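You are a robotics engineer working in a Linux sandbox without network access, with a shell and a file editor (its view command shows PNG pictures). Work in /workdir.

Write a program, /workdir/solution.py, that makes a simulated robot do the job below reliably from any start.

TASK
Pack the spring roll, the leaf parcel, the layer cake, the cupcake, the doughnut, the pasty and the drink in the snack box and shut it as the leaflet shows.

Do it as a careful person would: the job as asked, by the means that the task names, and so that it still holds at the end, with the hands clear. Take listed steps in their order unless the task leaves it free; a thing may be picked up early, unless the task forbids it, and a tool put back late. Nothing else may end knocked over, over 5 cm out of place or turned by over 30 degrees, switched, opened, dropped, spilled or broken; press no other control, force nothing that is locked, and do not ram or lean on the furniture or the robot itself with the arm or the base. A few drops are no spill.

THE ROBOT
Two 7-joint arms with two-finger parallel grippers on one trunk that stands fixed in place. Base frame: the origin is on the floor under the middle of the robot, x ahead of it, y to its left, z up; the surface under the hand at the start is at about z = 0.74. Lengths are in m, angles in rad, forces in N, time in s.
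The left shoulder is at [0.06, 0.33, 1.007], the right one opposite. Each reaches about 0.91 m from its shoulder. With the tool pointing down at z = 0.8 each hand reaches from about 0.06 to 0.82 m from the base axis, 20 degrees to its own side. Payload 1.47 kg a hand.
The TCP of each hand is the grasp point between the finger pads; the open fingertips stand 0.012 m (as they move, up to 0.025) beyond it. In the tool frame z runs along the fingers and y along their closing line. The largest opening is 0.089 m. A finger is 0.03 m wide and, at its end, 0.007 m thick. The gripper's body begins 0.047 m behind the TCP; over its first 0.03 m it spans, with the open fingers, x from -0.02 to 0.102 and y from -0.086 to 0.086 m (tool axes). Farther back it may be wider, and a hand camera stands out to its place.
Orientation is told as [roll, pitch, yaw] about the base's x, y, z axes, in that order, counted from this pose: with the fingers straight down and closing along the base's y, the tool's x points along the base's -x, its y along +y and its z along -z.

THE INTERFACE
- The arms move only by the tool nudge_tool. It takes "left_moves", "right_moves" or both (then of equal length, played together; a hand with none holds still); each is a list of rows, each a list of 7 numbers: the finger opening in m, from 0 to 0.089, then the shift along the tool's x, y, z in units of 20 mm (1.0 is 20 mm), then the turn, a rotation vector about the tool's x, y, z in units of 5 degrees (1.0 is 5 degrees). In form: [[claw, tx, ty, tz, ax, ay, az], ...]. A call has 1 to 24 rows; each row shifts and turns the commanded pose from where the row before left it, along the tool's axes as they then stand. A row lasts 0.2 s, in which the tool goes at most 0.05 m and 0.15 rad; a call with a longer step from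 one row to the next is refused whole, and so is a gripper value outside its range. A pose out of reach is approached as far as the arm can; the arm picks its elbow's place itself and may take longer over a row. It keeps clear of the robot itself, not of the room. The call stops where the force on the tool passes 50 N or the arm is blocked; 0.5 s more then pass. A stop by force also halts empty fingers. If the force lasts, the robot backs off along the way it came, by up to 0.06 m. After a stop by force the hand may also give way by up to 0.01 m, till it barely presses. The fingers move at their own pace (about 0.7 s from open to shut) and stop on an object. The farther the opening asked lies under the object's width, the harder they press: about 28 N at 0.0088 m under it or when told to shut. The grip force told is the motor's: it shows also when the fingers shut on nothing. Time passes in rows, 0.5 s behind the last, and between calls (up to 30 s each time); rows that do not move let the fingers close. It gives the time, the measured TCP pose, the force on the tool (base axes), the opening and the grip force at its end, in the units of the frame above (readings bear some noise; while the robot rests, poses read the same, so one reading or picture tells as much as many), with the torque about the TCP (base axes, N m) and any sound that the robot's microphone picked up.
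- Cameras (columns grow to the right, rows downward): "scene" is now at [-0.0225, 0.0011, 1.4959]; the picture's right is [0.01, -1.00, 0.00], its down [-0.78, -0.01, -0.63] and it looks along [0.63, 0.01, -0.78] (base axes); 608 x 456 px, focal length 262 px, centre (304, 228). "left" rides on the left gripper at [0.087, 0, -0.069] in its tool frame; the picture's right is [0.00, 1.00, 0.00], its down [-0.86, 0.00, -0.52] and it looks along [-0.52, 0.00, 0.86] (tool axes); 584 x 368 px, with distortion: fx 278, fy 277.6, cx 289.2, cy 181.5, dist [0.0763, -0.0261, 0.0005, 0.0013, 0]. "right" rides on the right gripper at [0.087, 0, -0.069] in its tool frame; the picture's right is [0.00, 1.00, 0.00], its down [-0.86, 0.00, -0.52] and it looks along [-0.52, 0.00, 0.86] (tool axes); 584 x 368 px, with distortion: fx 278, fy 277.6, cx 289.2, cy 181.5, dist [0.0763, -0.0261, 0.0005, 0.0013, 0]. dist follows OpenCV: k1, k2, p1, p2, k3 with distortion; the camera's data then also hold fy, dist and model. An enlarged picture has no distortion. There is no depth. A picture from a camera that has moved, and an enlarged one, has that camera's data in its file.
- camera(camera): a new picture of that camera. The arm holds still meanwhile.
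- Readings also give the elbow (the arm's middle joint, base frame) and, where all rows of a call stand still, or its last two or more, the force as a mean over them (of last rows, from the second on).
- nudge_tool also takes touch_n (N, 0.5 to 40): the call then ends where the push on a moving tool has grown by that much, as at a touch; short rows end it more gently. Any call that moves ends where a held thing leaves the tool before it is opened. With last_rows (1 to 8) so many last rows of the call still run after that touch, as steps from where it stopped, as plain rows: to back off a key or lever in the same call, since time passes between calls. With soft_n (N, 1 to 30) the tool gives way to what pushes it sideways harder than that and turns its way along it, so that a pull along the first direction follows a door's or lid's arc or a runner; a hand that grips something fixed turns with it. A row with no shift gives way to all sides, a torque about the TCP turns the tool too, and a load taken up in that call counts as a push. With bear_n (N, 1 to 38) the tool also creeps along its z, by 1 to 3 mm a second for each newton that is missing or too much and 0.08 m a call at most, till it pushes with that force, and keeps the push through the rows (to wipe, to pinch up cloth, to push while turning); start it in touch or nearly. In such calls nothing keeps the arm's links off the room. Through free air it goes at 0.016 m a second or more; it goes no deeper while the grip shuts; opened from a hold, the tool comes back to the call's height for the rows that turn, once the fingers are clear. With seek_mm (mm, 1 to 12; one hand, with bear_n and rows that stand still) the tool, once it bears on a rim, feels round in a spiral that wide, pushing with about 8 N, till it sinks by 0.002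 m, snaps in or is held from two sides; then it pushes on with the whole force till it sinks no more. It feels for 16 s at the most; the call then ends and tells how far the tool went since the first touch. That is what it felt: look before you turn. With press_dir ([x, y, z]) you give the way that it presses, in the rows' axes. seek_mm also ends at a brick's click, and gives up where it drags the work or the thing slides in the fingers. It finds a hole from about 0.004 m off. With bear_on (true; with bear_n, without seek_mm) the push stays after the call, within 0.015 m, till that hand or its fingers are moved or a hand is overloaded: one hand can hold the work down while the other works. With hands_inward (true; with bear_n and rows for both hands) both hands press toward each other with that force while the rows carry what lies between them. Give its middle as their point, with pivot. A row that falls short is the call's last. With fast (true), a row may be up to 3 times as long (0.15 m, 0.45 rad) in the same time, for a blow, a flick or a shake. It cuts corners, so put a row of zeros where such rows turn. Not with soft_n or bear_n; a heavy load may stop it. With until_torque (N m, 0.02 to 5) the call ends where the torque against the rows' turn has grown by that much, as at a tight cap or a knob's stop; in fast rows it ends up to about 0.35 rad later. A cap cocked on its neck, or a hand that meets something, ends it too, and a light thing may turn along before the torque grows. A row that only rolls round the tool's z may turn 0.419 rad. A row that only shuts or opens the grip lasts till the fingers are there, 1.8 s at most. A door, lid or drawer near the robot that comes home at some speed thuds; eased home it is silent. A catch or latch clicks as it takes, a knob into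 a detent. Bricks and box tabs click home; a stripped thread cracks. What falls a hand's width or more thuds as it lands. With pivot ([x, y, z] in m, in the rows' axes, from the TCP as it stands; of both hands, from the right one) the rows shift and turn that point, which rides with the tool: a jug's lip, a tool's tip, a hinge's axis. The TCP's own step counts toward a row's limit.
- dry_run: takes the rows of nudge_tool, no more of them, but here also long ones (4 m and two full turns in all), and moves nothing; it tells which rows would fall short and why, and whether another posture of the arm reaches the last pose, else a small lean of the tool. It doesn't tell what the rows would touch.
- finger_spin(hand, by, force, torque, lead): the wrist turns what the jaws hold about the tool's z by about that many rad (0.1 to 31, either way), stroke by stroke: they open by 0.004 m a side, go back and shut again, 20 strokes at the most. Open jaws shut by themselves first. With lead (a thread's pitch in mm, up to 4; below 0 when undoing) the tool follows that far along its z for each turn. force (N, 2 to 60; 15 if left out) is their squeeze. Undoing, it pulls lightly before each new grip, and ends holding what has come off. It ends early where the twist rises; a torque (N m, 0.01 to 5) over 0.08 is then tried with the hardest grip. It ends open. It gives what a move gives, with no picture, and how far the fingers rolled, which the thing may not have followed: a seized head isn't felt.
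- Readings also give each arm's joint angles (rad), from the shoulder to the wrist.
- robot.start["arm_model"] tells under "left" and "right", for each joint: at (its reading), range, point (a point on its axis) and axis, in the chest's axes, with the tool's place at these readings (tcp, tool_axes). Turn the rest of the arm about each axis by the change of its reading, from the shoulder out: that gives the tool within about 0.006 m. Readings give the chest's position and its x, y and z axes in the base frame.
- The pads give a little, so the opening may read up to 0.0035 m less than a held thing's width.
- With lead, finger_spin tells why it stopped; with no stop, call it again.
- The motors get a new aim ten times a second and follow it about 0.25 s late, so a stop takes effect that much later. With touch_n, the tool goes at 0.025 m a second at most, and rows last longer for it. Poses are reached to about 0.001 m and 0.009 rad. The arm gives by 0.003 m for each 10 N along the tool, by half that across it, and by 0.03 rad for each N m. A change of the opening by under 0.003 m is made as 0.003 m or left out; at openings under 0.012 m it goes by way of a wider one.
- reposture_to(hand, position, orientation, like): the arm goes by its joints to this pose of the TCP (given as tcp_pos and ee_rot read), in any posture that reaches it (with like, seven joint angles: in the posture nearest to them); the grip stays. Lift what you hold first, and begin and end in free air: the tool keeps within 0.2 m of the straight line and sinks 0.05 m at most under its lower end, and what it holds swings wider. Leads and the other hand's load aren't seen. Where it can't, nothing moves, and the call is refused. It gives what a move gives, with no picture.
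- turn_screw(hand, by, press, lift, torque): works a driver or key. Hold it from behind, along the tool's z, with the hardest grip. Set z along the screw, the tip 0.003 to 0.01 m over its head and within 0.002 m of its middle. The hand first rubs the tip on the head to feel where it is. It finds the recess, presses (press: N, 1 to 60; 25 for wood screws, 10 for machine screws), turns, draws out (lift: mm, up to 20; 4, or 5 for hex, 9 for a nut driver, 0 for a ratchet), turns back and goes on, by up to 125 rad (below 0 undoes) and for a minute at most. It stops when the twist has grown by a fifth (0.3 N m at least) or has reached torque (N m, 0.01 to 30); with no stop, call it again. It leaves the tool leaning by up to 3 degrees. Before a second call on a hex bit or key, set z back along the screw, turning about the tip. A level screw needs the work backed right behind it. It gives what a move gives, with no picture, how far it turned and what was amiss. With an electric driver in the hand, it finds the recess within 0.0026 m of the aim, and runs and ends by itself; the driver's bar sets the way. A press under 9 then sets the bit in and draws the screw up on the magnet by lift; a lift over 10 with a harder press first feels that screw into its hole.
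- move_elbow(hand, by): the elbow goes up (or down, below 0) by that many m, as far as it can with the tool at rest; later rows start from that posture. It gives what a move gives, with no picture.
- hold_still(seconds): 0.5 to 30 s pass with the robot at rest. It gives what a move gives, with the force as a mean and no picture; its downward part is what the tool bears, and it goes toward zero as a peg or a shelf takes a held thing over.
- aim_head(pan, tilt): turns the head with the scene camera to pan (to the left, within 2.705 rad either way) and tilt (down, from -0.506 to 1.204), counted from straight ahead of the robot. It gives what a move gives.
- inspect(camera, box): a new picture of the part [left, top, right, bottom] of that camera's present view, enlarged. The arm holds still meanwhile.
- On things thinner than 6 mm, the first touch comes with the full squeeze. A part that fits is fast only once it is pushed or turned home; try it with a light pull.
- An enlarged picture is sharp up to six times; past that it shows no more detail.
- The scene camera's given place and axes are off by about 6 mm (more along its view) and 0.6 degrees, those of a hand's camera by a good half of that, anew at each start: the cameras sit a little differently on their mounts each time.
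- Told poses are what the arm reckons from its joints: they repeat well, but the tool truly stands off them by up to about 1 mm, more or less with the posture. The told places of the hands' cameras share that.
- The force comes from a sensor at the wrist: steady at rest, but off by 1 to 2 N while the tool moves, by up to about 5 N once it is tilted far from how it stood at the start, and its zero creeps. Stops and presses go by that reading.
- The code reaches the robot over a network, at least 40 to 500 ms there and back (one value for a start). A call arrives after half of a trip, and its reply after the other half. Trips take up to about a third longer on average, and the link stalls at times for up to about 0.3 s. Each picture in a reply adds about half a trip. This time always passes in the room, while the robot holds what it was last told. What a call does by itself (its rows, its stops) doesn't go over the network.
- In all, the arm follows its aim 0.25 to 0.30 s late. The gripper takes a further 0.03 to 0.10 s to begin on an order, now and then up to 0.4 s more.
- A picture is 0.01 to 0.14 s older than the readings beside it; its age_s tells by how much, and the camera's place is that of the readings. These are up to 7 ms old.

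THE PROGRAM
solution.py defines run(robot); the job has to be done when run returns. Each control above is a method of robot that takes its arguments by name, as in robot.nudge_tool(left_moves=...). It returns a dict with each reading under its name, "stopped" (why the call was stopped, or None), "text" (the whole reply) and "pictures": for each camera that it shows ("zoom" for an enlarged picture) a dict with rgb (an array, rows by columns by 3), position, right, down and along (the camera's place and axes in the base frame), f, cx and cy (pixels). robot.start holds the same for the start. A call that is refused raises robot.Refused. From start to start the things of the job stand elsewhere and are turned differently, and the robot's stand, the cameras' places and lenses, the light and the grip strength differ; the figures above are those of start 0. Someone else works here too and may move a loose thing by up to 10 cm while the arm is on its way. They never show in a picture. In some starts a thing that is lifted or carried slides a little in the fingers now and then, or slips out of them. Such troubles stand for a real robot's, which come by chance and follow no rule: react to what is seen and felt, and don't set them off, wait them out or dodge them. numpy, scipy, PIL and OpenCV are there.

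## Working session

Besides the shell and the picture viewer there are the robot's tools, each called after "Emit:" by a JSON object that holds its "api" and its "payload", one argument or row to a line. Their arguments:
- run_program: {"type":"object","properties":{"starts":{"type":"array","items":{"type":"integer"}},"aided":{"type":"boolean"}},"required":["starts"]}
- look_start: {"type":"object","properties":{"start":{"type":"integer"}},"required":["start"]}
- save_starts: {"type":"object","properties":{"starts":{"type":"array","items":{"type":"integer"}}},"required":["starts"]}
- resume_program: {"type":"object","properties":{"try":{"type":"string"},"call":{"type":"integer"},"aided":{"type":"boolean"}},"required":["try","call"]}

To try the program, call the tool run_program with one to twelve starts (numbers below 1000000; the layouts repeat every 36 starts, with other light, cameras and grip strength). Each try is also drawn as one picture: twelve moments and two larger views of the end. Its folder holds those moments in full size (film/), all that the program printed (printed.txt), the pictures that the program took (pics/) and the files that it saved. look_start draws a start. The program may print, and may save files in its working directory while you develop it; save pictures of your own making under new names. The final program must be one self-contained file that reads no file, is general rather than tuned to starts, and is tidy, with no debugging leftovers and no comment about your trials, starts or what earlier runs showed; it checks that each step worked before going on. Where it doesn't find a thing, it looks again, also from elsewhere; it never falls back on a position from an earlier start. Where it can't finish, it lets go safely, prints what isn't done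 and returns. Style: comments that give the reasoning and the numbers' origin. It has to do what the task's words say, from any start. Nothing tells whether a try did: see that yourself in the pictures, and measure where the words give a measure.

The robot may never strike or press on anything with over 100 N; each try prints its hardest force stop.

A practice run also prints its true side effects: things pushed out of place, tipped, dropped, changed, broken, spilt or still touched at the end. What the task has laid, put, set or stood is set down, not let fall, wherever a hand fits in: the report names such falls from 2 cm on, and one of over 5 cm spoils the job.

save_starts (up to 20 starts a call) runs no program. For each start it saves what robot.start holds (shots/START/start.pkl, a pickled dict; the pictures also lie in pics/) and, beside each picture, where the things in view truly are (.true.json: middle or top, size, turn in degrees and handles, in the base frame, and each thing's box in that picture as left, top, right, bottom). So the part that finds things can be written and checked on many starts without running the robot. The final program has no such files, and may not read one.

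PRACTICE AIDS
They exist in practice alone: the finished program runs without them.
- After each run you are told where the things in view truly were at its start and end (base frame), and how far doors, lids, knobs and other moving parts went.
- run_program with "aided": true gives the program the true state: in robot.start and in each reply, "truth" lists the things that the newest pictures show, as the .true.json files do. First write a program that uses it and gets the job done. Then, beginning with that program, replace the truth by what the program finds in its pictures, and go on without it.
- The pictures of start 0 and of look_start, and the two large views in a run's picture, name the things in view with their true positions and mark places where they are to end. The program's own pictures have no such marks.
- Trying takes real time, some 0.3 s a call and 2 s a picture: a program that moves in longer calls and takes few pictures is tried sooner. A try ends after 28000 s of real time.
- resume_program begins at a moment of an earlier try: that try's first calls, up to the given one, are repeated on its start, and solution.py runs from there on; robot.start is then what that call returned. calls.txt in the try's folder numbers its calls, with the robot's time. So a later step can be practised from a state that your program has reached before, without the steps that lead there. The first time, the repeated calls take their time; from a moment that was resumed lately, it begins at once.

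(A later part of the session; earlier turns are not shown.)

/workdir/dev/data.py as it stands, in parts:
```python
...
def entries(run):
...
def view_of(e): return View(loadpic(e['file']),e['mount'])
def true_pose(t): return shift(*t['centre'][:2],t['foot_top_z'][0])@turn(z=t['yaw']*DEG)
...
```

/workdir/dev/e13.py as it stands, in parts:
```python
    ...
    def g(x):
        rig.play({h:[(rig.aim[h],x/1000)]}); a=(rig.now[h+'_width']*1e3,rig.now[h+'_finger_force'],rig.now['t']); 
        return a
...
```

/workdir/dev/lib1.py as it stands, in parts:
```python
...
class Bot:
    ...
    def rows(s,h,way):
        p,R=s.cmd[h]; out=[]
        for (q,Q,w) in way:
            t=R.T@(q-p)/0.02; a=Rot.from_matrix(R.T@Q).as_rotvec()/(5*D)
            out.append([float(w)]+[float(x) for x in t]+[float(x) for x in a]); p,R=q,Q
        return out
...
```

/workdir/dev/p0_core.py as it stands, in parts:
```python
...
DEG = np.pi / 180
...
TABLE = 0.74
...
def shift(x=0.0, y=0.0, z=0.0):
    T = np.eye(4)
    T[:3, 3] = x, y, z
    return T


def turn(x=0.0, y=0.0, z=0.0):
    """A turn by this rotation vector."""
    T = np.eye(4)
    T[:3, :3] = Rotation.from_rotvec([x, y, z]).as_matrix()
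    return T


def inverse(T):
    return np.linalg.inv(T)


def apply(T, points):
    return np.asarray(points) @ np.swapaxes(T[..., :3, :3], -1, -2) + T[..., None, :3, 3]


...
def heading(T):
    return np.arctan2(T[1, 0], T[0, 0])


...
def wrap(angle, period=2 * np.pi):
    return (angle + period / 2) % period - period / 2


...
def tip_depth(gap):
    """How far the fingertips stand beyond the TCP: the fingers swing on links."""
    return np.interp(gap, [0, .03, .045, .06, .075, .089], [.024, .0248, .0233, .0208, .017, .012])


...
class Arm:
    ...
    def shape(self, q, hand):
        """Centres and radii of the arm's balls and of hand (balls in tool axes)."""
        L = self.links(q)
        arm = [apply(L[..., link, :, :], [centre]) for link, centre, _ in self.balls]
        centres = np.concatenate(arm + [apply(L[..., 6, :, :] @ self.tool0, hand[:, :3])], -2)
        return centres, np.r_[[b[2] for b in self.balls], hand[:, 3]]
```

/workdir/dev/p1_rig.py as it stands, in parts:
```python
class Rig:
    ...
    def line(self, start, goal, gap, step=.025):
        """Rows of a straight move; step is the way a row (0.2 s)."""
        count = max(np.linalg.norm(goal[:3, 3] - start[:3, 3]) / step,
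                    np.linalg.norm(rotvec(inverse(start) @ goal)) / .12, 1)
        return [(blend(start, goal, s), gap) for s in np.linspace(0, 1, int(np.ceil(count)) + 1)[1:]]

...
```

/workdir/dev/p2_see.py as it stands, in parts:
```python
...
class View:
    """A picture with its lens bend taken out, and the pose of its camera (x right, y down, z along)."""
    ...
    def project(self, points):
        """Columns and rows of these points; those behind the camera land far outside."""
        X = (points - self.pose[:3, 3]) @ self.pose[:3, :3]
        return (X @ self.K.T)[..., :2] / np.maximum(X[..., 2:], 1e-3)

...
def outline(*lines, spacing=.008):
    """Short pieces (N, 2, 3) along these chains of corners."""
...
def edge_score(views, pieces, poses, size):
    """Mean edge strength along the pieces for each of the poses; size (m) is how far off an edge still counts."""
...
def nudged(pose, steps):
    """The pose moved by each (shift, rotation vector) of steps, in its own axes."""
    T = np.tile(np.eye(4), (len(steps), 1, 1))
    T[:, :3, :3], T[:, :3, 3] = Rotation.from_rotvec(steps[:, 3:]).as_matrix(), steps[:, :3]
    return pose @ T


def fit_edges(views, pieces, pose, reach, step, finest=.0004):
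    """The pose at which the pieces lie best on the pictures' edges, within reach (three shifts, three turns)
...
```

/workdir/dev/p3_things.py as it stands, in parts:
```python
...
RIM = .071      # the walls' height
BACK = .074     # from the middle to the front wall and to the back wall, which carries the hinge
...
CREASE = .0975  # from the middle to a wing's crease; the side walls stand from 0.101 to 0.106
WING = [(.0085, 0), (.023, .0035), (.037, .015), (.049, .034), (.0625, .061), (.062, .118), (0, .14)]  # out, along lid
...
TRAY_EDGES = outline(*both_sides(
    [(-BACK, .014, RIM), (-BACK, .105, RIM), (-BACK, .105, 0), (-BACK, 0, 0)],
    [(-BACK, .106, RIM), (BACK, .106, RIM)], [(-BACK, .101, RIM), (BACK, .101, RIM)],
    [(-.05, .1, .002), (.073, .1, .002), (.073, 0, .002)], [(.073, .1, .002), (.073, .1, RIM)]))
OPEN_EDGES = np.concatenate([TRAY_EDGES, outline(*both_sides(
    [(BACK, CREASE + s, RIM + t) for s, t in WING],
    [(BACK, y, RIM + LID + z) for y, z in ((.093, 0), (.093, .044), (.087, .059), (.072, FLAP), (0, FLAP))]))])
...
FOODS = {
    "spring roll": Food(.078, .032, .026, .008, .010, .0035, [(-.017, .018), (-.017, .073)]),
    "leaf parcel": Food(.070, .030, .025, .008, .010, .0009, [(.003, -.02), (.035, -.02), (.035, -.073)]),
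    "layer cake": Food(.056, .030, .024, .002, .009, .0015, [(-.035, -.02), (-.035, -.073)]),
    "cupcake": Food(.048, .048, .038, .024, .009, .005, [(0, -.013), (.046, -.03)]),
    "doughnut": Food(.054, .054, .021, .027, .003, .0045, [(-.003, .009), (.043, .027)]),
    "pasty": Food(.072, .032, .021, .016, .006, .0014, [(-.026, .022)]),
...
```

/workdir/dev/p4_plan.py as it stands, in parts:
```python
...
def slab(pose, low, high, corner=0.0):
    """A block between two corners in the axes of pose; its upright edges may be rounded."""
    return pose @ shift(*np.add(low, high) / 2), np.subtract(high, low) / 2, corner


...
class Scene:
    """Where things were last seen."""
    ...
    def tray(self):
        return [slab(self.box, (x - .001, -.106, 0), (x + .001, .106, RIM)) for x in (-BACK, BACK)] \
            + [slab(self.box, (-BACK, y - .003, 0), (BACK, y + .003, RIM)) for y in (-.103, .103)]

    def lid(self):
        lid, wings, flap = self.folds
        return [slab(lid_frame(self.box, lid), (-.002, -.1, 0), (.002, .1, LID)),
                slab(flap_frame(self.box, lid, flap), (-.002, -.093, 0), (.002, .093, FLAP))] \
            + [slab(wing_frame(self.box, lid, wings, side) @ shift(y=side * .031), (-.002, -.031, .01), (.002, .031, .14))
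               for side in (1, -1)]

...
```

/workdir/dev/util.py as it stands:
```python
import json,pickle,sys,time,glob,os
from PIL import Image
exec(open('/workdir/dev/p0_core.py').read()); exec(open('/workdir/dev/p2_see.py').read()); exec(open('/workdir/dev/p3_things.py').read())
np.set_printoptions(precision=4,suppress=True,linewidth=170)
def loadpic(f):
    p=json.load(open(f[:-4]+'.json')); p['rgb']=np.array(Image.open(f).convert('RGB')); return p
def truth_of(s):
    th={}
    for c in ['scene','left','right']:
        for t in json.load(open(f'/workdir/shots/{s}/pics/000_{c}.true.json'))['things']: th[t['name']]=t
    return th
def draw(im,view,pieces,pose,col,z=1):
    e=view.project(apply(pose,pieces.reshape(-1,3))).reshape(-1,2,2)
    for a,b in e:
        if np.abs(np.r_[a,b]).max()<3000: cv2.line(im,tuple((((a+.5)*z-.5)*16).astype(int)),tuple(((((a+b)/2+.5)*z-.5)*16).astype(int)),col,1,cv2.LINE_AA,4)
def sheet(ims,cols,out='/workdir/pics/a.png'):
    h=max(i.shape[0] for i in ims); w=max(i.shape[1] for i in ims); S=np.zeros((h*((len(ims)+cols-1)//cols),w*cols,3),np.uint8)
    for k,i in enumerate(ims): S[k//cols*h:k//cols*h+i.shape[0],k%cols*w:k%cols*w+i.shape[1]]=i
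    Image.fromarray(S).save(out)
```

View /workdir/pics/a.png

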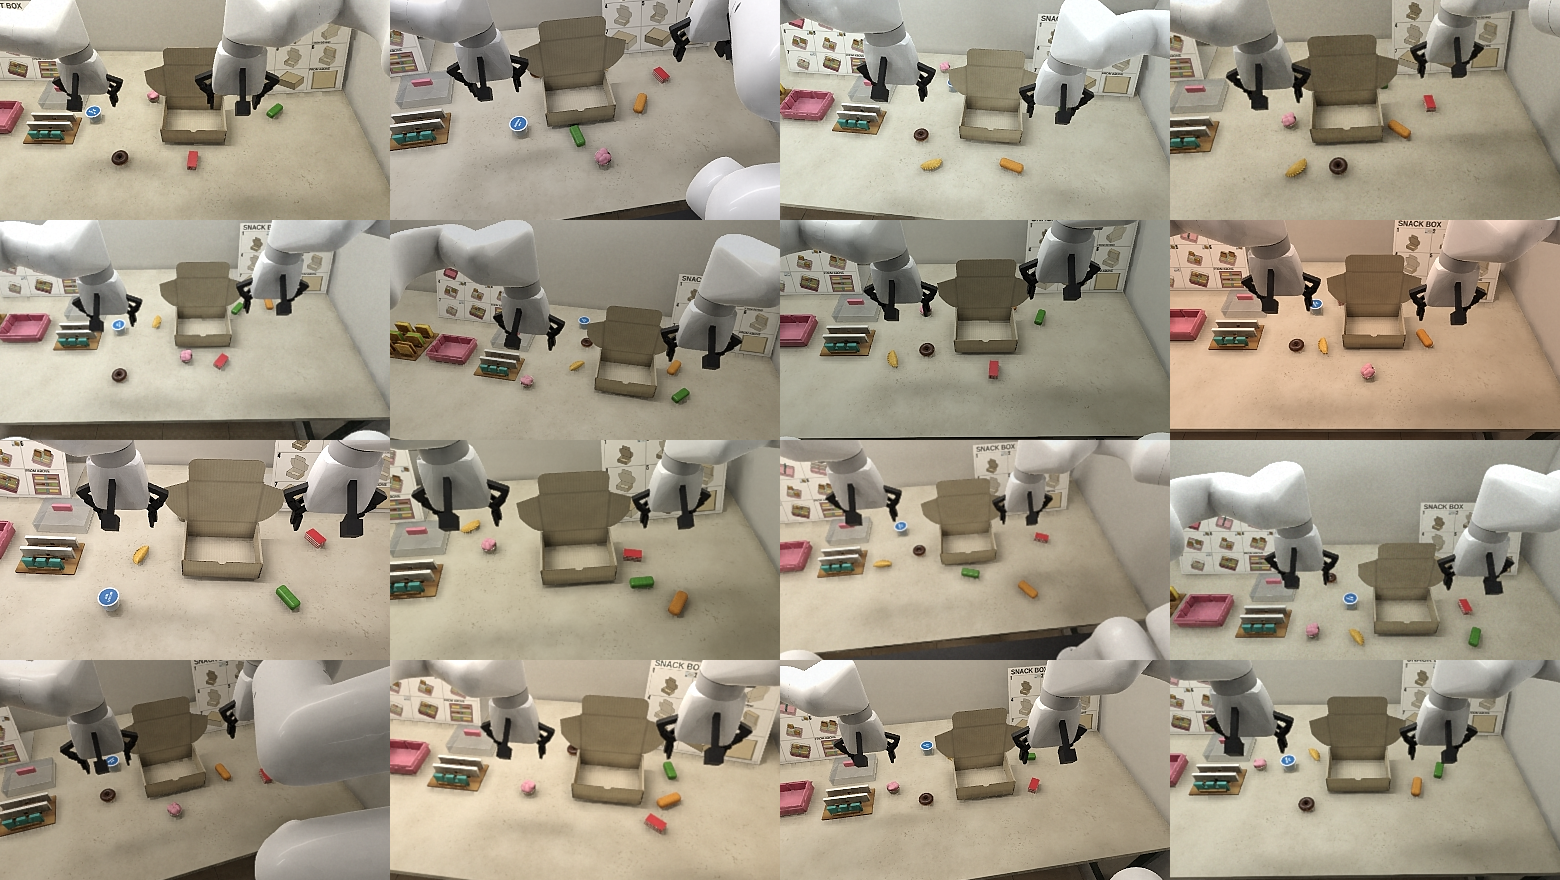

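```bash
cd /workdir/dev; cat > v4.py <<'E'
from data import *
exec(open('p4_plan.py').read())
import matplotlib; matplotlib.use('Agg'); import matplotlib.pyplot as plt
E
python3 -c "import matplotlib; print(matplotlib.__version__)"; python3 -c "import sklearn; print(sklearn.__version__)"; python3 - <<'E'
import sys; sys.path.insert(0,'/workdir/dev')
from data import *
# is there auto exposure / white balance?  colour of the black fingers' and table pixels through a run
for r in ['030_start28','030_start1']:
    E=[e for e in entries(r) if e['camera']=='right']
    for e in E[::4]:
        v=view_of(e); g=v.rgb.reshape(-1,3).astype(float); g=g[g.sum(1)>30]; b=g[g.sum(1)>np.percentile(g.sum(1),70)]
        print(r[4:],e['tag'][:22].ljust(22),np.median(g,0),np.median(b,0),np.median(np.log(b[:,[0,2]]/b[:,1:2]),0).round(3))
E
```

```text
start28 look_at survey         [188. 178. 153.] [222. 210. 184.] [ 0.055 -0.146]
start28 pick pack spring roll  [191. 180. 155.] [217. 205. 178.] [ 0.055 -0.141]
start28 in_hand put spring rol [109.  92.  68.] [208. 193. 168.] [ 0.063 -0.149]
start28 pick pack leaf parcel  [188. 176. 149.] [212. 200. 172.] [ 0.06  -0.152]
start28 put pack leaf parcel   [99. 84. 61.] [173. 160. 135.] [ 0.073 -0.171]
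start28 pick pack layer cake 1 [165. 147. 125.] [211. 198. 170.] [ 0.062 -0.155]
start28 pick pack layer cake 0 [171. 158. 133.] [216. 203. 176.] [ 0.059 -0.146]
start28 in_hand put layer cake [147. 130. 105.] [198. 185. 158.] [ 0.062 -0.155]
start28 pick pack pasty 1      [192. 181. 158.] [204. 193. 167.] [ 0.055 -0.142]
start28 put set_aside pasty    [184.5 171.  144. ] [220. 207. 177.] [ 0.061 -0.153]
start28 in_hand pick pasty     [166. 154. 130.] [191. 179. 153.] [ 0.062 -0.158]
start28 slide_box run          [130. 113.  83.] [184. 172. 147.] [ 0.064 -0.162]
start1 look_at survey         [170. 169. 160.] [200. 200. 193.] [ 0.    -0.044]
start1 in_hand pick spring ro [174. 171. 160.] [195. 194. 184.] [ 0.005 -0.053]
start1 pick pack pasty 0      [161. 159. 147.] [196. 195. 184.] [ 0.005 -0.053]
start1 in_hand put pasty      [191. 190. 179.] [213. 212. 201.] [ 0.005 -0.053]
start1 pick pack leaf parcel  [183. 182. 172.] [212. 213. 204.] [ 0.    -0.043]
start1 in_hand put leaf parce [107. 100.  80.] [185. 183. 173.] [ 0.01  -0.065]
start1 pick pack layer cake 0 [189. 188. 177.] [206. 205. 196.] [ 0.005 -0.048]
start1 in_hand put layer cake [139. 131. 123.] [187. 186. 176.] [ 0.005 -0.047]Traceback (most recent call last):
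  File "<string>", line 1, in <module>
    import matplotlib; print(matplotlib.__version__)
    ^^^^^^^^^^^^^^^^^
ModuleNotFoundError: No module named 'matplotlib'
Traceback (most recent call last):
  File "<string>", line 1, in <module>
    import sklearn; print(sklearn.__version__)
    ^^^^^^^^^^^^^^
ModuleNotFoundError: No module named 'sklearn'
```

```bash
cd /workdir/dev; cat >> data.py <<'E'
E
cat > v4.py <<'E'
from data import *
exec(open('p4_plan.py').read())
def rays(v):
    h,w=v.rgb.shape[:2]; x,y=np.meshgrid(np.arange(w),np.arange(h))
    return np.dstack([x,y,np.ones_like(x)])@np.linalg.inv(v.K).T@v.pose[:3,:3].T
def level(v,R,z): return v.pose[:2,3]+R[...,:2]*((z-v.pose[2,3])/np.minimum(R[...,2:],-1e-3))
def white(v,bench):
    P=level(v,rays(v),TABLE)-bench[:2]; m=(np.abs(P[...,0])<.34)&(np.abs(P[...,1]+.08)<.46)&(v.rgb.sum(2)>30)
    g=v.rgb[m].astype(float)+1; c=np.median(np.log(g/g[:,1:2]),0); return np.exp(c)*np.median(g[:,1])
def feats(v,W):
    g=np.log((cv2.GaussianBlur(v.rgb.astype(np.float32),(0,0),1)+2)/W); return np.dstack([g[...,0]-g[...,1],g[...,2]-g[...,1],g.mean(2)])
def hit(v,R,slabs,zend):
    o=v.pose[:3,3]; tend=(zend-o[2])/np.minimum(R[...,2],-1e-3); out=np.zeros(R.shape[:-1],bool)
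    for pose,half,_ in slabs:
        oo=(o-pose[:3,3])@pose[:3,:3]; d=R@pose[:3,:3]; a=(-half-oo)/d; b=(half-oo)/d
        t0=np.minimum(a,b).max(-1); t1=np.maximum(a,b).min(-1); out|=(t0<t1)&(t1>0)&(t0<tend)
    return out
if __name__=='__main__':
    S={n:[] for n in list(FOODS)+['bg','boxbg']}; rng=np.random.default_rng(0)
    for r in ['030_start0','030_start28','030_start1','030_start9','027_start13']:
        E=entries(r); bench=np.array(E[0]['truth']['snack box']['centre'])
        W={c:white(View(loadpic(f'/workdir/runs/{r}/pics/000_{c}.png')),bench) for c in('left','right','scene')}; print(r,W)
        for e in E[:60]:
            if e['camera']=='scene' or e['tag'].startswith('in_hand'): continue
            v=view_of(e); R=rays(v)[::2,::2]; F=feats(v,W[e['camera']])[::2,::2]; T=e['truth']
            sc=Scene(shift(*T['snack box']['centre'][:2],TABLE)); far=np.ones(R.shape[:2],bool)
            for n,f in FOODS.items():
                if n not in T: continue
                P=true_pose(T[n]); z=P[2,3]+f.height*(.9 if n not in('drink','layer cake') else 1)
                q=(level(v,R,z)-P[:2,3])@P[:2,:2]
                far&=(np.linalg.norm(q,axis=-1)>.055)&(np.linalg.norm(level(v,R,TABLE)-P[:2,3],axis=-1)>.055)
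                if n not in e['seen']: continue
                m=np.hypot(q[...,0]/(f.length*.36),q[...,1]/(f.width*.3 if f.length>f.width else f.width*.36))<1
                m&=~hit(v,R,sc.tray()+sc.lid(),z)
                X=F[m]; S[n]+=list(X[rng.permutation(len(X))[:60]])
            q=level(v,R,TABLE)-bench[:2]; m=far&(np.abs(q[...,0])<.34)&(np.abs(q[...,1]+.0)<.39)&(v.rgb[::2,::2].sum(2)>0)
            inb=np.abs(level(v,R,TABLE)-sc.box[:2,3]).max(-1)<.11
            for k,mm in(('bg',m&~inb),('boxbg',m&inb)):
                X=F[mm]; S[k]+=list(X[rng.permutation(len(X))[:150]])
    pickle.dump(S,open('samples.pkl','wb'))
E
python3 v4.py; cat > v5.py <<'E'
from util import *
S=pickle.load(open('samples.pkl','rb'))
cols={'bg':(170,170,170),'boxbg':(90,90,160),'spring roll':(255,120,0),'leaf parcel':(0,160,0),'layer cake':(230,0,0),'cupcake':(255,100,220),'doughnut':(70,30,10),'pasty':(210,200,0),'drink':(0,100,255)}
A=np.full((800,760,3),255,np.uint8); B=np.full((800,760,3),255,np.uint8)
for k in np.arange(-2,2.1,.5):
    for I in(A,B): cv2.line(I,(int(300+k*220),0),(int(300+k*220),800),(220,220,220)); cv2.putText(I,'%.1f'%k,(int(300+k*220),12),0,.4,(0,0,0))
    cv2.line(A,(0,int(330-k*220)),(760,int(330-k*220)),(220,220,220)); cv2.putText(A,'%.1f'%k,(0,int(330-k*220)),0,.4,(0,0,0))
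    cv2.line(B,(0,int(100-(k-1)*220)),(760,int(100-(k-1)*220)),(220,220,220)); cv2.putText(B,'%.1f'%(k-1),(0,int(100-(k-1)*220)),0,.4,(0,0,0))
for n,c in cols.items():
    X=np.array(S[n]); print(n,len(X),np.percentile(X,[10,50,90],axis=0).T.round(2).tolist())
    for a,b,l in X[:40000]:
        x=int(300+a*220)
        if 0<=x<760:
            y=int(330-b*220); A[np.clip(y,0,799),x]=c
            y=int(100-l*220); B[np.clip(y,0,799),x]=c
sheet([A,B],2)
E
python3 v5.py
```

```text
030_start0 {'left': array([179.4, 169. , 146. ]), 'right': array([145.3983, 133.    , 111.15  ]), 'scene': array([182.32  , 172.    , 146.8025])}
030_start28 {'left': array([192.15  , 183.    , 158.6772]), 'right': array([174.9333, 164.    , 139.7037]), 'scene': array([179.4595, 166.    , 140.9609])}
030_start1 {'left': array([180.2828, 184.    , 170.4859]), 'right': array([154.949 , 153.    , 142.7378]), 'scene': array([179.6203, 165.    , 145.1205])}
030_start9 {'left': array([194.6977, 182.    , 157.5978]), 'right': array([176.4944, 168.    , 147.5801]), 'scene': array([177.8698, 167.    , 145.8071])}
027_start13 {'left': array([165.9156, 153.    , 130.7455]), 'right': array([170.7845, 168.    , 147.6364]), 'scene': array([179.8022, 162.    , 136.5698])}
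bg 33150 [[-0.01, -0.0, 0.05], [-0.11, 0.0, 0.02], [-0.98, -0.03, 0.22]]
boxbg 27941 [[-0.01, 0.02, 0.08], [-0.16, -0.03, 0.01], [-1.42, -0.35, 0.08]]
spring roll 5209 [[0.3, 0.33, 0.38], [-0.69, -0.63, -0.57], [-0.91, -0.45, -0.24]]
leaf parcel 5010 [[-0.6, -0.52, -0.02], [-0.86, -0.73, -0.02], [-1.97, -1.01, -0.6]]
layer cake 6649 [[0.58, 1.02, 1.18], [0.09, 0.17, 0.22], [-1.54, -0.86, -0.43]]
cupcake 3725 [[0.02, 0.3, 0.41], [0.07, 0.2, 0.23], [-1.84, -0.17, 0.21]]
doughnut 4986 [[0.07, 0.22, 0.38], [-0.23, -0.07, 0.06], [-2.38, -1.21, -0.63]]
pasty 2808 [[-0.02, 0.15, 0.22], [-0.7, -0.54, 0.13], [-4.31, -0.24, 0.04]]
drink 2733 [[-0.73, -0.32, -0.03], [0.07, 0.39, 0.55], [-4.31, -0.36, 0.13]]
```

View /workdir/pics/a.png

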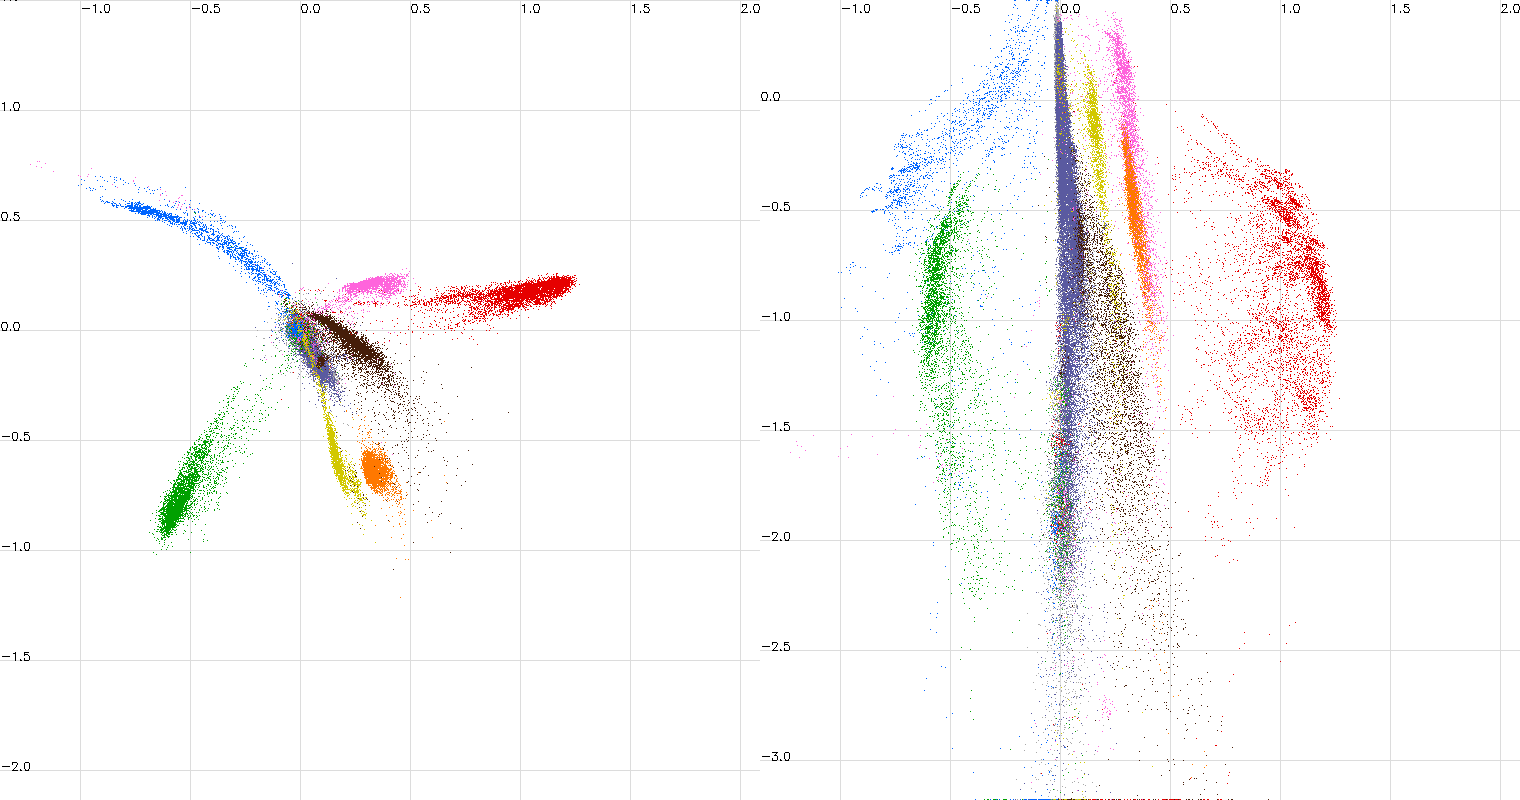

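```bash
cd /workdir/dev; cat > v6.py <<'E'
from data import *
rng=np.random.default_rng(0); rows=[]
def tbox(e):
    t=e['truth']['snack box']; return shift(*t['centre'][:2],TABLE)@turn(z=wrap(t['yaw']*DEG+np.pi/2,np.pi))
for r in ['030_start0','030_start28','030_start1','030_start9','027_start13']:
    for e in entries(r)[:75]:
        if e['camera']=='scene' or e['now']['t']>560: continue
        v=view_of(e); B=tbox(e); px=v.project(apply(B,TRAY_EDGES.mean(1))); share=((px>0)&(px<[584,368])).all(1).mean()
        if share<.2: continue
        t0=time.time(); P,s=fit_edges([v],TRAY_EDGES,B@shift(*rng.uniform(-.004,.004,2))@turn(z=rng.uniform(-.02,.02)),[.009,.009,0,0,0,.05],.003)
        d=inverse(B)@P; rows.append((r[4:],e['tag'].split()[0]+' '+e['tag'].split()[1],e['camera'],share,s,*d[:2,3]*1e3,heading(d)/DEG,np.linalg.norm(v.pose[:3,3]-B[:3,3]),time.time()-t0))
X=np.array([r[3:] for r in rows]); print(len(X),'cpu',X[:,-1].mean())
for lo,hi in((.2,.4),(.4,.6),(.6,.8),(.8,1.01)):
    m=(X[:,0]>=lo)&(X[:,0]<hi); er=np.hypot(X[m,2],X[m,3]); print(lo,m.sum(),'score/share',np.percentile(X[m,1]/X[m,0],[5,50,95]).round(2),'err',np.percentile(er,[50,90,100]).round(1),'yaw',np.percentile(abs(X[m,4]),[50,90,100]).round(1))
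for key in sorted({(r[0],r[2]) for r in rows}):
    Y=np.array([r[3:] for r in rows if (r[0],r[2])==key and r[3]>.6 and r[1].split()[0] in('put','push')])
    if len(Y): print(key,len(Y),Y[:,2:5].mean(0).round(1),Y[:,2:5].std(0).round(1))
for r in rows:
    if r[3]>.6 and np.hypot(r[5],r[6])>3.5: print(r[:3],np.round(r[3:9],2))
E
python3 v6.py
```

```text
Traceback (most recent call last):
  File "/workdir/dev/v6.py", line 11, in <module>
    d=inverse(B)@P; rows.append((r[4:],e['tag'].split()[0]+' '+e['tag'].split()[1],e['camera'],share,s,*d[:2,3]*1e3,heading(d)/DEG,np.linalg.norm(v.pose[:3,3]-B[:3,3]),time.time()-t0))
                                                               ~~~~~~~~~~~~~~~~^^^
IndexError: list index out of range
```

```bash
cd /workdir/dev; sed -i "s/e\['tag'\].split()\[0\]+' '+e\['tag'\].split()\[1\]/' '.join((e['tag']+' x x').split()[:2])/" v6.py; python3 v6.py
```

```text
175 cpu 0.0794650377546038
0.2 20 score/share [0.24 0.37 0.69] err [ 6.9 15.7 16.7] yaw [0.5 3.2 5. ]
0.4 50 score/share [0.22 0.38 0.44] err [ 2.1  8.3 16.3] yaw [0.4 2.4 5.6]
0.6 12 score/share [0.16 0.25 0.54] err [ 7.4  8.5 10.1] yaw [0.5 4.3 4.6]
0.8 93 score/share [0.26 0.48 0.55] err [ 1.4  5.3 13.6] yaw [0.2 0.7 5.7]
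('start0', 'left') 4 [0.1 0.2 0. ] [1.4 2.5 0.2]
('start0', 'right') 5 [-0.8 -2.6 -0.2] [1.6 2.8 0.1]
('start1', 'left') 1 [-0.   0.2 -0. ] [0. 0. 0.]
('start1', 'right') 6 [-1.4 -2.2  0.2] [0.5 0.7 0.1]
('start13', 'left') 4 [-0.9 -0.6  0.1] [0.2 0.2 0.1]
('start13', 'right') 3 [-0.5 -0.9  0.2] [0.2 0.3 0.1]
('start28', 'left') 5 [ 1.2  2.  -0.2] [0.9 1.7 0.4]
('start28', 'right') 7 [-0.9  0.   0. ] [0.3 1.5 0.3]
('start9', 'right') 3 [-0.8  0.3  0.4] [0.1 0.3 0.3]
('start0', 'look_at survey', 'left') [  0.89   0.37 -10.63   3.52   0.54   0.4 ]
('start0', 'pick pack', 'left') [  0.8    0.22 -11.67  -7.    -1.12   0.3 ]
('start0', 'push stow', 'right') [ 0.67  0.28  2.27 -7.52 -0.2   0.22]
('start0', 'pick pack', 'left') [ 0.74  0.12 -8.48 -0.05  0.8   0.26]
('start0', 'pick pack', 'left') [ 0.8   0.24  4.95  0.75 -3.75  0.31]
('start0', 'pick pack', 'left') [ 0.61  0.16  7.36  3.27 -4.42  0.29]
('start0', 'in_hand put', 'left') [0.95 0.3  1.07 4.2  0.68 0.36]
('start0', 'pick pack', 'left') [ 0.8   0.25  5.94  4.15 -3.88  0.31]
('start0', 'pick pack', 'left') [ 0.62  0.18  7.64 -3.09 -4.6   0.28]
('start0', 'put set_aside', 'left') [ 0.95  0.31  2.    4.37 -0.15  0.36]
('start28', 'pick pack', 'left') [1.   0.23 2.54 5.95 0.16 0.35]
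('start28', 'pick pack', 'left') [0.79 0.19 3.58 6.4  0.03 0.32]
('start28', 'in_hand pick', 'left') [ 0.75  0.12  6.2   4.17 -2.35  0.3 ]
('start28', 'in_hand put', 'left') [1.   0.15 3.   5.72 0.46 0.39]
('start28', 'put set_aside', 'left') [1.   0.23 2.84 5.43 0.32 0.4 ]
('start28', 'pick pack', 'left') [0.98 0.22 2.75 5.41 0.28 0.39]
('start28', 'pick pack', 'left') [0.64 0.16 3.78 5.08 0.38 0.36]
('start1', 'look_at search', 'left') [0.92 0.24 3.86 3.74 0.7  0.41]
('start1', 'pick pack', 'left') [0.79 0.13 9.55 3.43 3.27 0.37]
('start9', 'look_at survey', 'left') [ 0.88  0.41 -9.25  2.68  0.03  0.4 ]
('start9', 'look_at search', 'left') [0.92 0.24 4.73 1.84 0.8  0.41]
('start13', 'held cupcake', 'left') [ 0.81  0.3  -3.45  5.72 -5.68  0.28]
```

```bash
cd /workdir/dev; cat > v7.py <<'E'
from data import *
def tbox(e):
    t=e['truth']['snack box']; return shift(*t['centre'][:2],TABLE)@turn(z=wrap(t['yaw']*DEG+np.pi/2,np.pi))
if __name__=='__main__':
  ims=[]
  for r,tag,k in(('030_start0','look_at survey',1),('030_start0','push stow',0),('030_start28','put set_aside',0),('030_start28','in_hand put',0),('030_start28','push stow',2),('030_start28','slide_box',0)):
    e=[x for x in entries(r) if x['tag'].startswith(tag)][k]; v=view_of(e); im=cv2.resize(v.rgb,None,fx=1.35,fy=1.35,interpolation=cv2.INTER_CUBIC)
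    draw(im,v,OPEN_EDGES,tbox(e),(255,0,0),1.35); ims.append(im)
  sheet(ims,2)
E
python3 v7.py
```

```text
(no output)
```

View /workdir/pics/a.png

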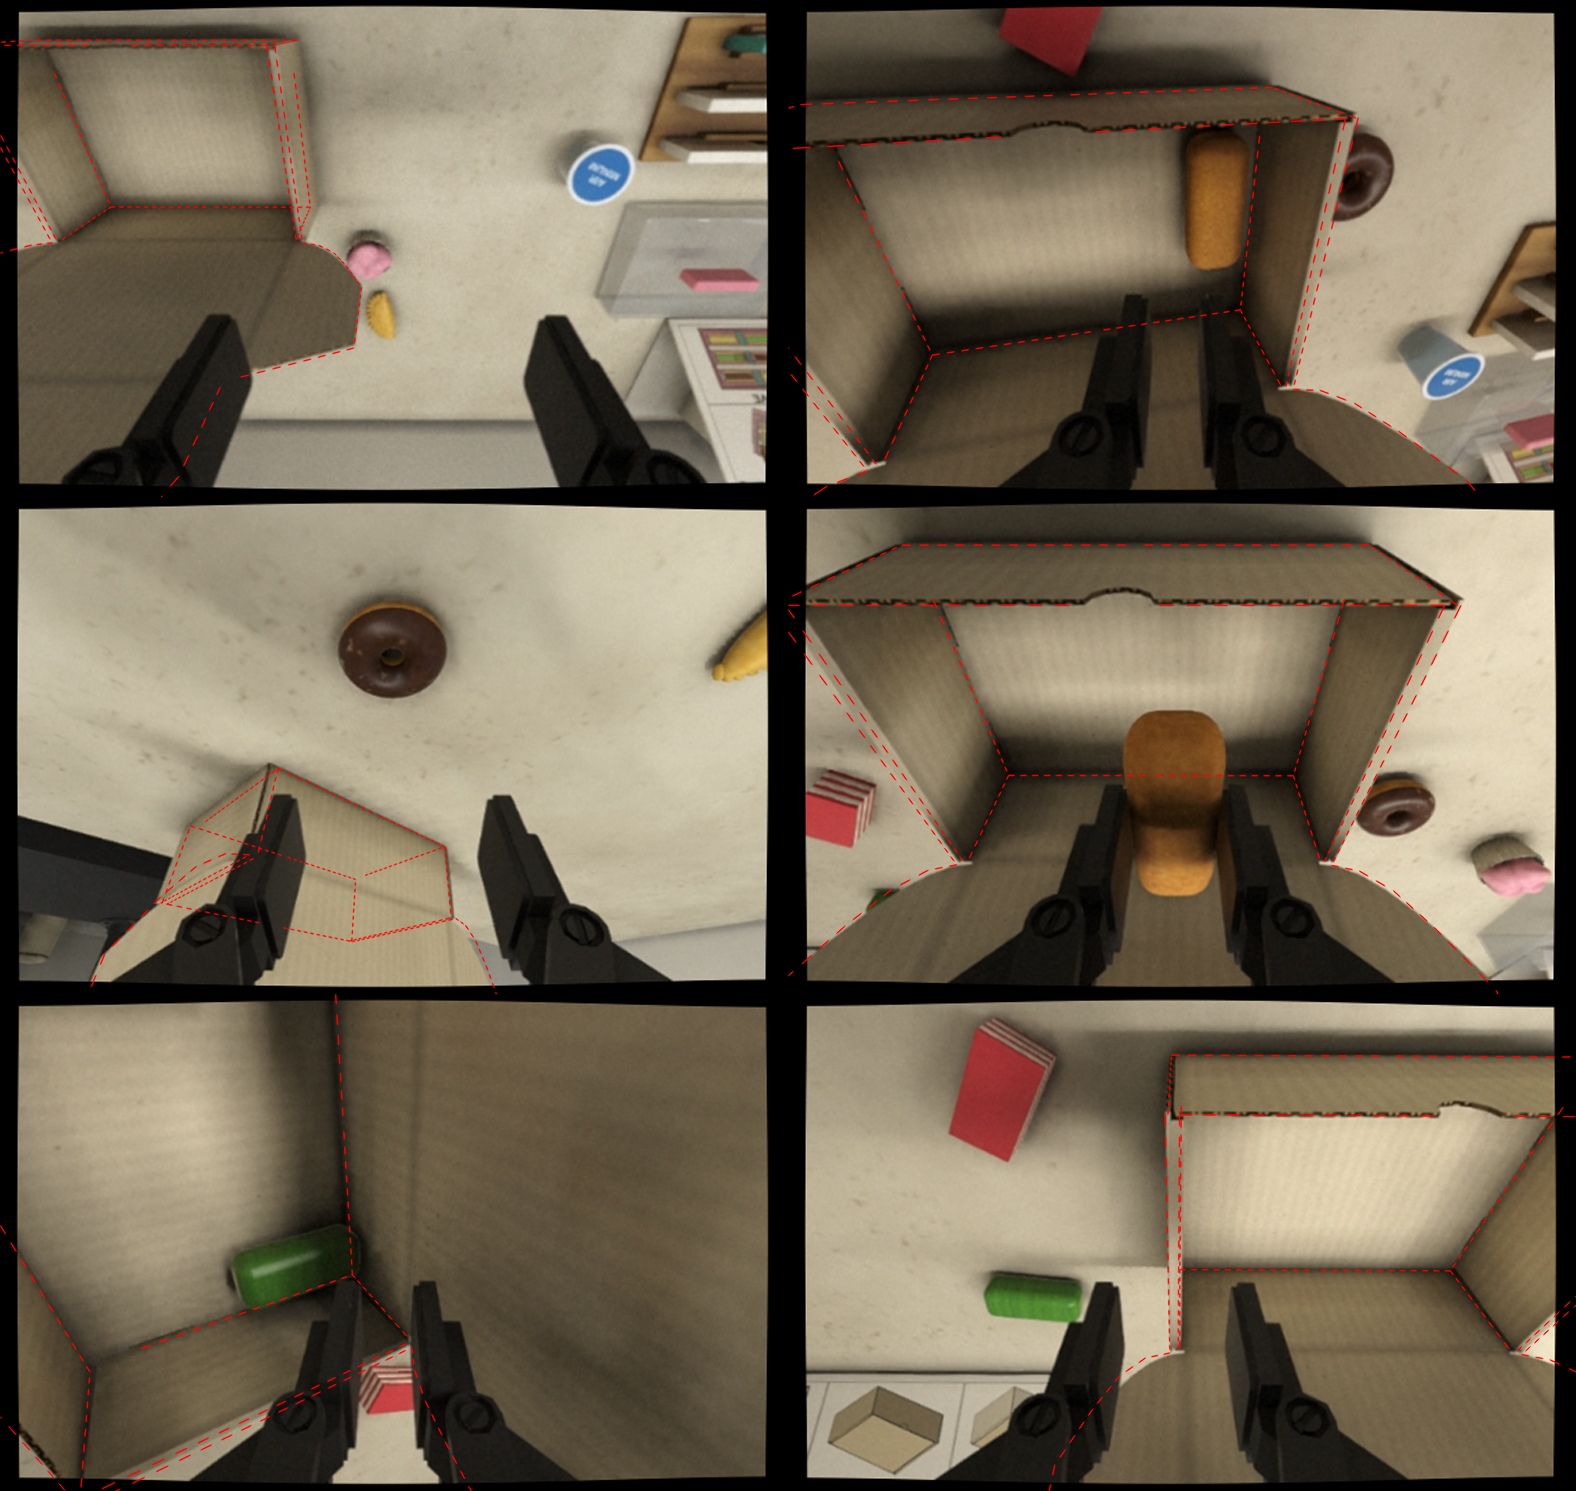

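```bash
cd /workdir/dev; cat > v8.py <<'E'
from v4 import *
from v7 import tbox
def hidden(v,pts,slabs,short=.004):
    o=v.pose[:3,3]; R=pts-o; L=np.linalg.norm(R,axis=-1); R=R/L[...,None]; out=np.zeros(len(R),bool)
    for pose,half,_ in slabs:
        oo=(o-pose[:3,3])@pose[:3,:3]; d=R@pose[:3,:3]+1e-12; a=(-half-oo)/d; b=(half-oo)/d
        t0=np.minimum(a,b).max(-1); t1=np.maximum(a,b).min(-1); out|=(t0<t1)&(t1>0)&(t0<L-short)
    return out
def fingers(T,gap): return [slab(T,(-.017,min(s*gap/2,s*(gap/2+.012)),-.03),(.017,max(s*gap/2,s*(gap/2+.012)),tip_depth(gap))) for s in(1,-1)]+[slab(T,(-.017,min(s*gap/2,s*(gap/2+.04)),-.09),(.017,max(s*gap/2,s*(gap/2+.04)),tip_depth(gap)-.035)) for s in(1,-1)]
D=[]
for r in ['030_start0','030_start28','030_start1','030_start9','027_start13']:
    for e in entries(r)[:75]:
        if e['camera']=='scene' or e['now']['t']>560: continue
        v=view_of(e); B=tbox(e)
        if np.linalg.norm(v.pose[:3,3]-B[:3,3])<.42: D.append((e,v,B))
def vis(e,v,B,pieces):
    sc=Scene(B); pts=apply(B,pieces.mean(1)); px=v.project(pts)
    return ((px>14)&(px<[570,354])).all(1)&~hidden(v,pts,sc.tray()+sc.lid()+fingers(e['aim'][e['camera']],e['gap'][e['camera']]),.012)
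if __name__=='__main__':
  fam={'front top':([(-BACK,.016,RIM),(-BACK,.1,RIM)],0,2),'front foot':([(-BACK,0,0),(-BACK,.1,0)],0,2),'front corner':([(-BACK,.105,.005),(-BACK,.105,RIM)],0,1),
  'rim out':([(-.07,.106,RIM),(.07,.106,RIM)],1,2),'rim in':([(-.07,.101,RIM),(.07,.101,RIM)],1,2),'floor side':([(-.07,.1,.002),(.07,.1,.002)],1,2),'floor back':([(.073,0,.002),(.073,.1,.002)],0,2),
  'inner corner':([(.073,.1,.005),(.073,.1,RIM)],0,1),'side foot':([(-.07,.106,0),(.07,.106,0)],1,2),'back foot':([(BACK,0,0),(BACK,.1,0)],0,2),'back corner':([(BACK,.106,.005),(BACK,.106,RIM)],0,1),
  'wing low':([(BACK,CREASE+s,RIM+t) for s,t in WING[:5]],0,1),'wing edge':([(BACK,CREASE+s,RIM+t) for s,t in WING[4:6]],0,1)}
  for k,(line,i,j) in fam.items():
    offs=np.arange(-5,6)*.001; S=np.zeros((11,11)); N=0
    for side in(1,-1):
        pc=outline(np.array(line)*[1,side,1])
        for e,v,B in D:
            m=vis(e,v,B,pc)
            if m.sum()<3: continue
            st=np.zeros((11,11,6)); st[...,i]=offs[:,None]*(side if i==1 else 1); st[...,j]=offs[None]*(side if j==1 else 1)
            S+=edge_score([v],pc[m],nudged(B,st.reshape(-1,6)),.0005).reshape(11,11)*m.sum(); N+=m.sum()
    S/=N; a,b=np.unravel_index(S.argmax(),S.shape)
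    print(k.ljust(13),N,'at0 %.2f max %.2f'%(S[5,5],S.max()),'xyz'[i],a-5,'xyz'[j],b-5,'|',' '.join('%.2f'%s for s in S[:,5]))
E
python3 v8.py
```

```text
Traceback (most recent call last):
  File "/workdir/dev/v8.py", line 29, in <module>
    m=vis(e,v,B,pc)
  File "/workdir/dev/v8.py", line 18, in vis
    return ((px>14)&(px<[570,354])).all(1)&~hidden(v,pts,sc.tray()+sc.lid()+fingers(e['aim'][e['camera']],e['gap'][e['camera']]),.012)
                                                                                    ~^^^^^^^
KeyError: 'aim'
```

```bash
cd /workdir/dev; sed -i "s/,'027_start13'\]/]/" v8.py; python3 v8.py
```

```text
front top     1308 at0 0.41 max 0.47 x 1 z -2 | 0.12 0.14 0.24 0.38 0.35 0.41 0.34 0.13 0.06 0.02 0.00
front foot    1976 at0 0.74 max 0.77 x -1 z 2 | 0.40 0.45 0.44 0.51 0.72 0.74 0.55 0.40 0.27 0.19 0.14
front corner  1175 at0 0.68 max 0.71 x -1 y 2 | 0.10 0.15 0.33 0.64 0.71 0.68 0.49 0.33 0.22 0.13 0.11
rim out       2266 at0 0.26 max 0.59 y -5 z -2 | 0.34 0.27 0.21 0.23 0.29 0.26 0.19 0.15 0.08 0.05 0.04
rim in        2323 at0 0.34 max 0.59 y 0 z -2 | 0.05 0.14 0.30 0.42 0.40 0.34 0.28 0.21 0.23 0.28 0.25
floor side    1993 at0 0.37 max 0.47 y 1 z -4 | 0.25 0.30 0.36 0.41 0.41 0.37 0.34 0.32 0.30 0.26 0.22
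floor back    1726 at0 0.44 max 0.51 x -2 z -5 | 0.39 0.39 0.40 0.42 0.44 0.44 0.45 0.46 0.45 0.43 0.39
inner corner  928 at0 0.47 max 0.58 x -2 y 2 | 0.50 0.50 0.48 0.46 0.46 0.47 0.48 0.48 0.48 0.47 0.44
side foot     1910 at0 0.34 max 0.41 y -2 z -5 | 0.23 0.24 0.27 0.32 0.36 0.34 0.29 0.29 0.27 0.26 0.23
back foot     1726 at0 0.48 max 0.51 x -3 z -3 | 0.44 0.42 0.41 0.43 0.46 0.48 0.49 0.48 0.46 0.43 0.38
back corner   568 at0 0.46 max 0.55 x 2 y 1 | 0.21 0.24 0.28 0.34 0.41 0.46 0.48 0.46 0.44 0.43 0.44
wing low      490 at0 0.39 max 0.52 x 0 y -3 | 0.03 0.05 0.08 0.16 0.27 0.39 0.47 0.46 0.40 0.31 0.23
wing edge     41 at0 0.78 max 0.84 x 1 y 1 | 0.36 0.40 0.51 0.63 0.71 0.78 0.76 0.73 0.66 0.59 0.55
```

```bash
cd /workdir/dev; cat > v9.py <<'E'
from v4 import *
SEG={'bg':((-.03,.08),(.13,-.27)),'spring roll':((.29,-.58),(.45,-.8)),'leaf parcel':((-.35,-.45),(-.62,-.92)),'layer cake':((.7,.13),(1.25,.2)),'cupcake':((.2,.18),(.42,.22)),
'doughnut':((.14,.02),(.5,-.3)),'pasty':((.13,-.48),(.26,-.85)),'drink':((-.4,.43),(-.9,.6))}
COL=np.array([(0,0,0),(255,120,0),(0,200,0),(255,0,0),(255,120,255),(120,70,40),(255,255,0),(0,120,255)],np.uint8)
def labels(v,W):
    t=feats(v,W)[...,:2]; D=[]
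    for a,b in SEG.values():
        a=np.array(a); d=np.array(b)-a; s=np.clip((t-a)@d/(d@d),0,1); D.append(np.linalg.norm(t-a-s[...,None]*d,axis=-1))
    return np.argmin(D,0)
def whites(r):
    E=entries(r); bench=np.array(E[0]['truth']['snack box']['centre'])
    return {c:white(View(loadpic(f'/workdir/runs/{r}/pics/000_{c}.png')),bench) for c in('left','right','scene')}
if __name__=='__main__':
  ims=[]
  for r,tag,k in(('030_start28','put pack drink',0),('030_start28','push stow doughnut',0),('030_start0','look_at survey',1),('030_start1','pick pack layer cake 0',0),('030_start9','survey',0),('030_start28','push stow layer',0)):
    e=[x for x in entries(r) if x['tag'].startswith(tag)][k]; v=view_of(e); L=labels(v,whites(r)[e['camera']])
    ims+=[v.rgb[:368,:584],COL[L][:368,:584]]
  sheet([cv2.resize(i,None,fx=.68,fy=.68,interpolation=cv2.INTER_AREA) for i in ims],4)
E
python3 v9.py
```

```text
(no output)
```

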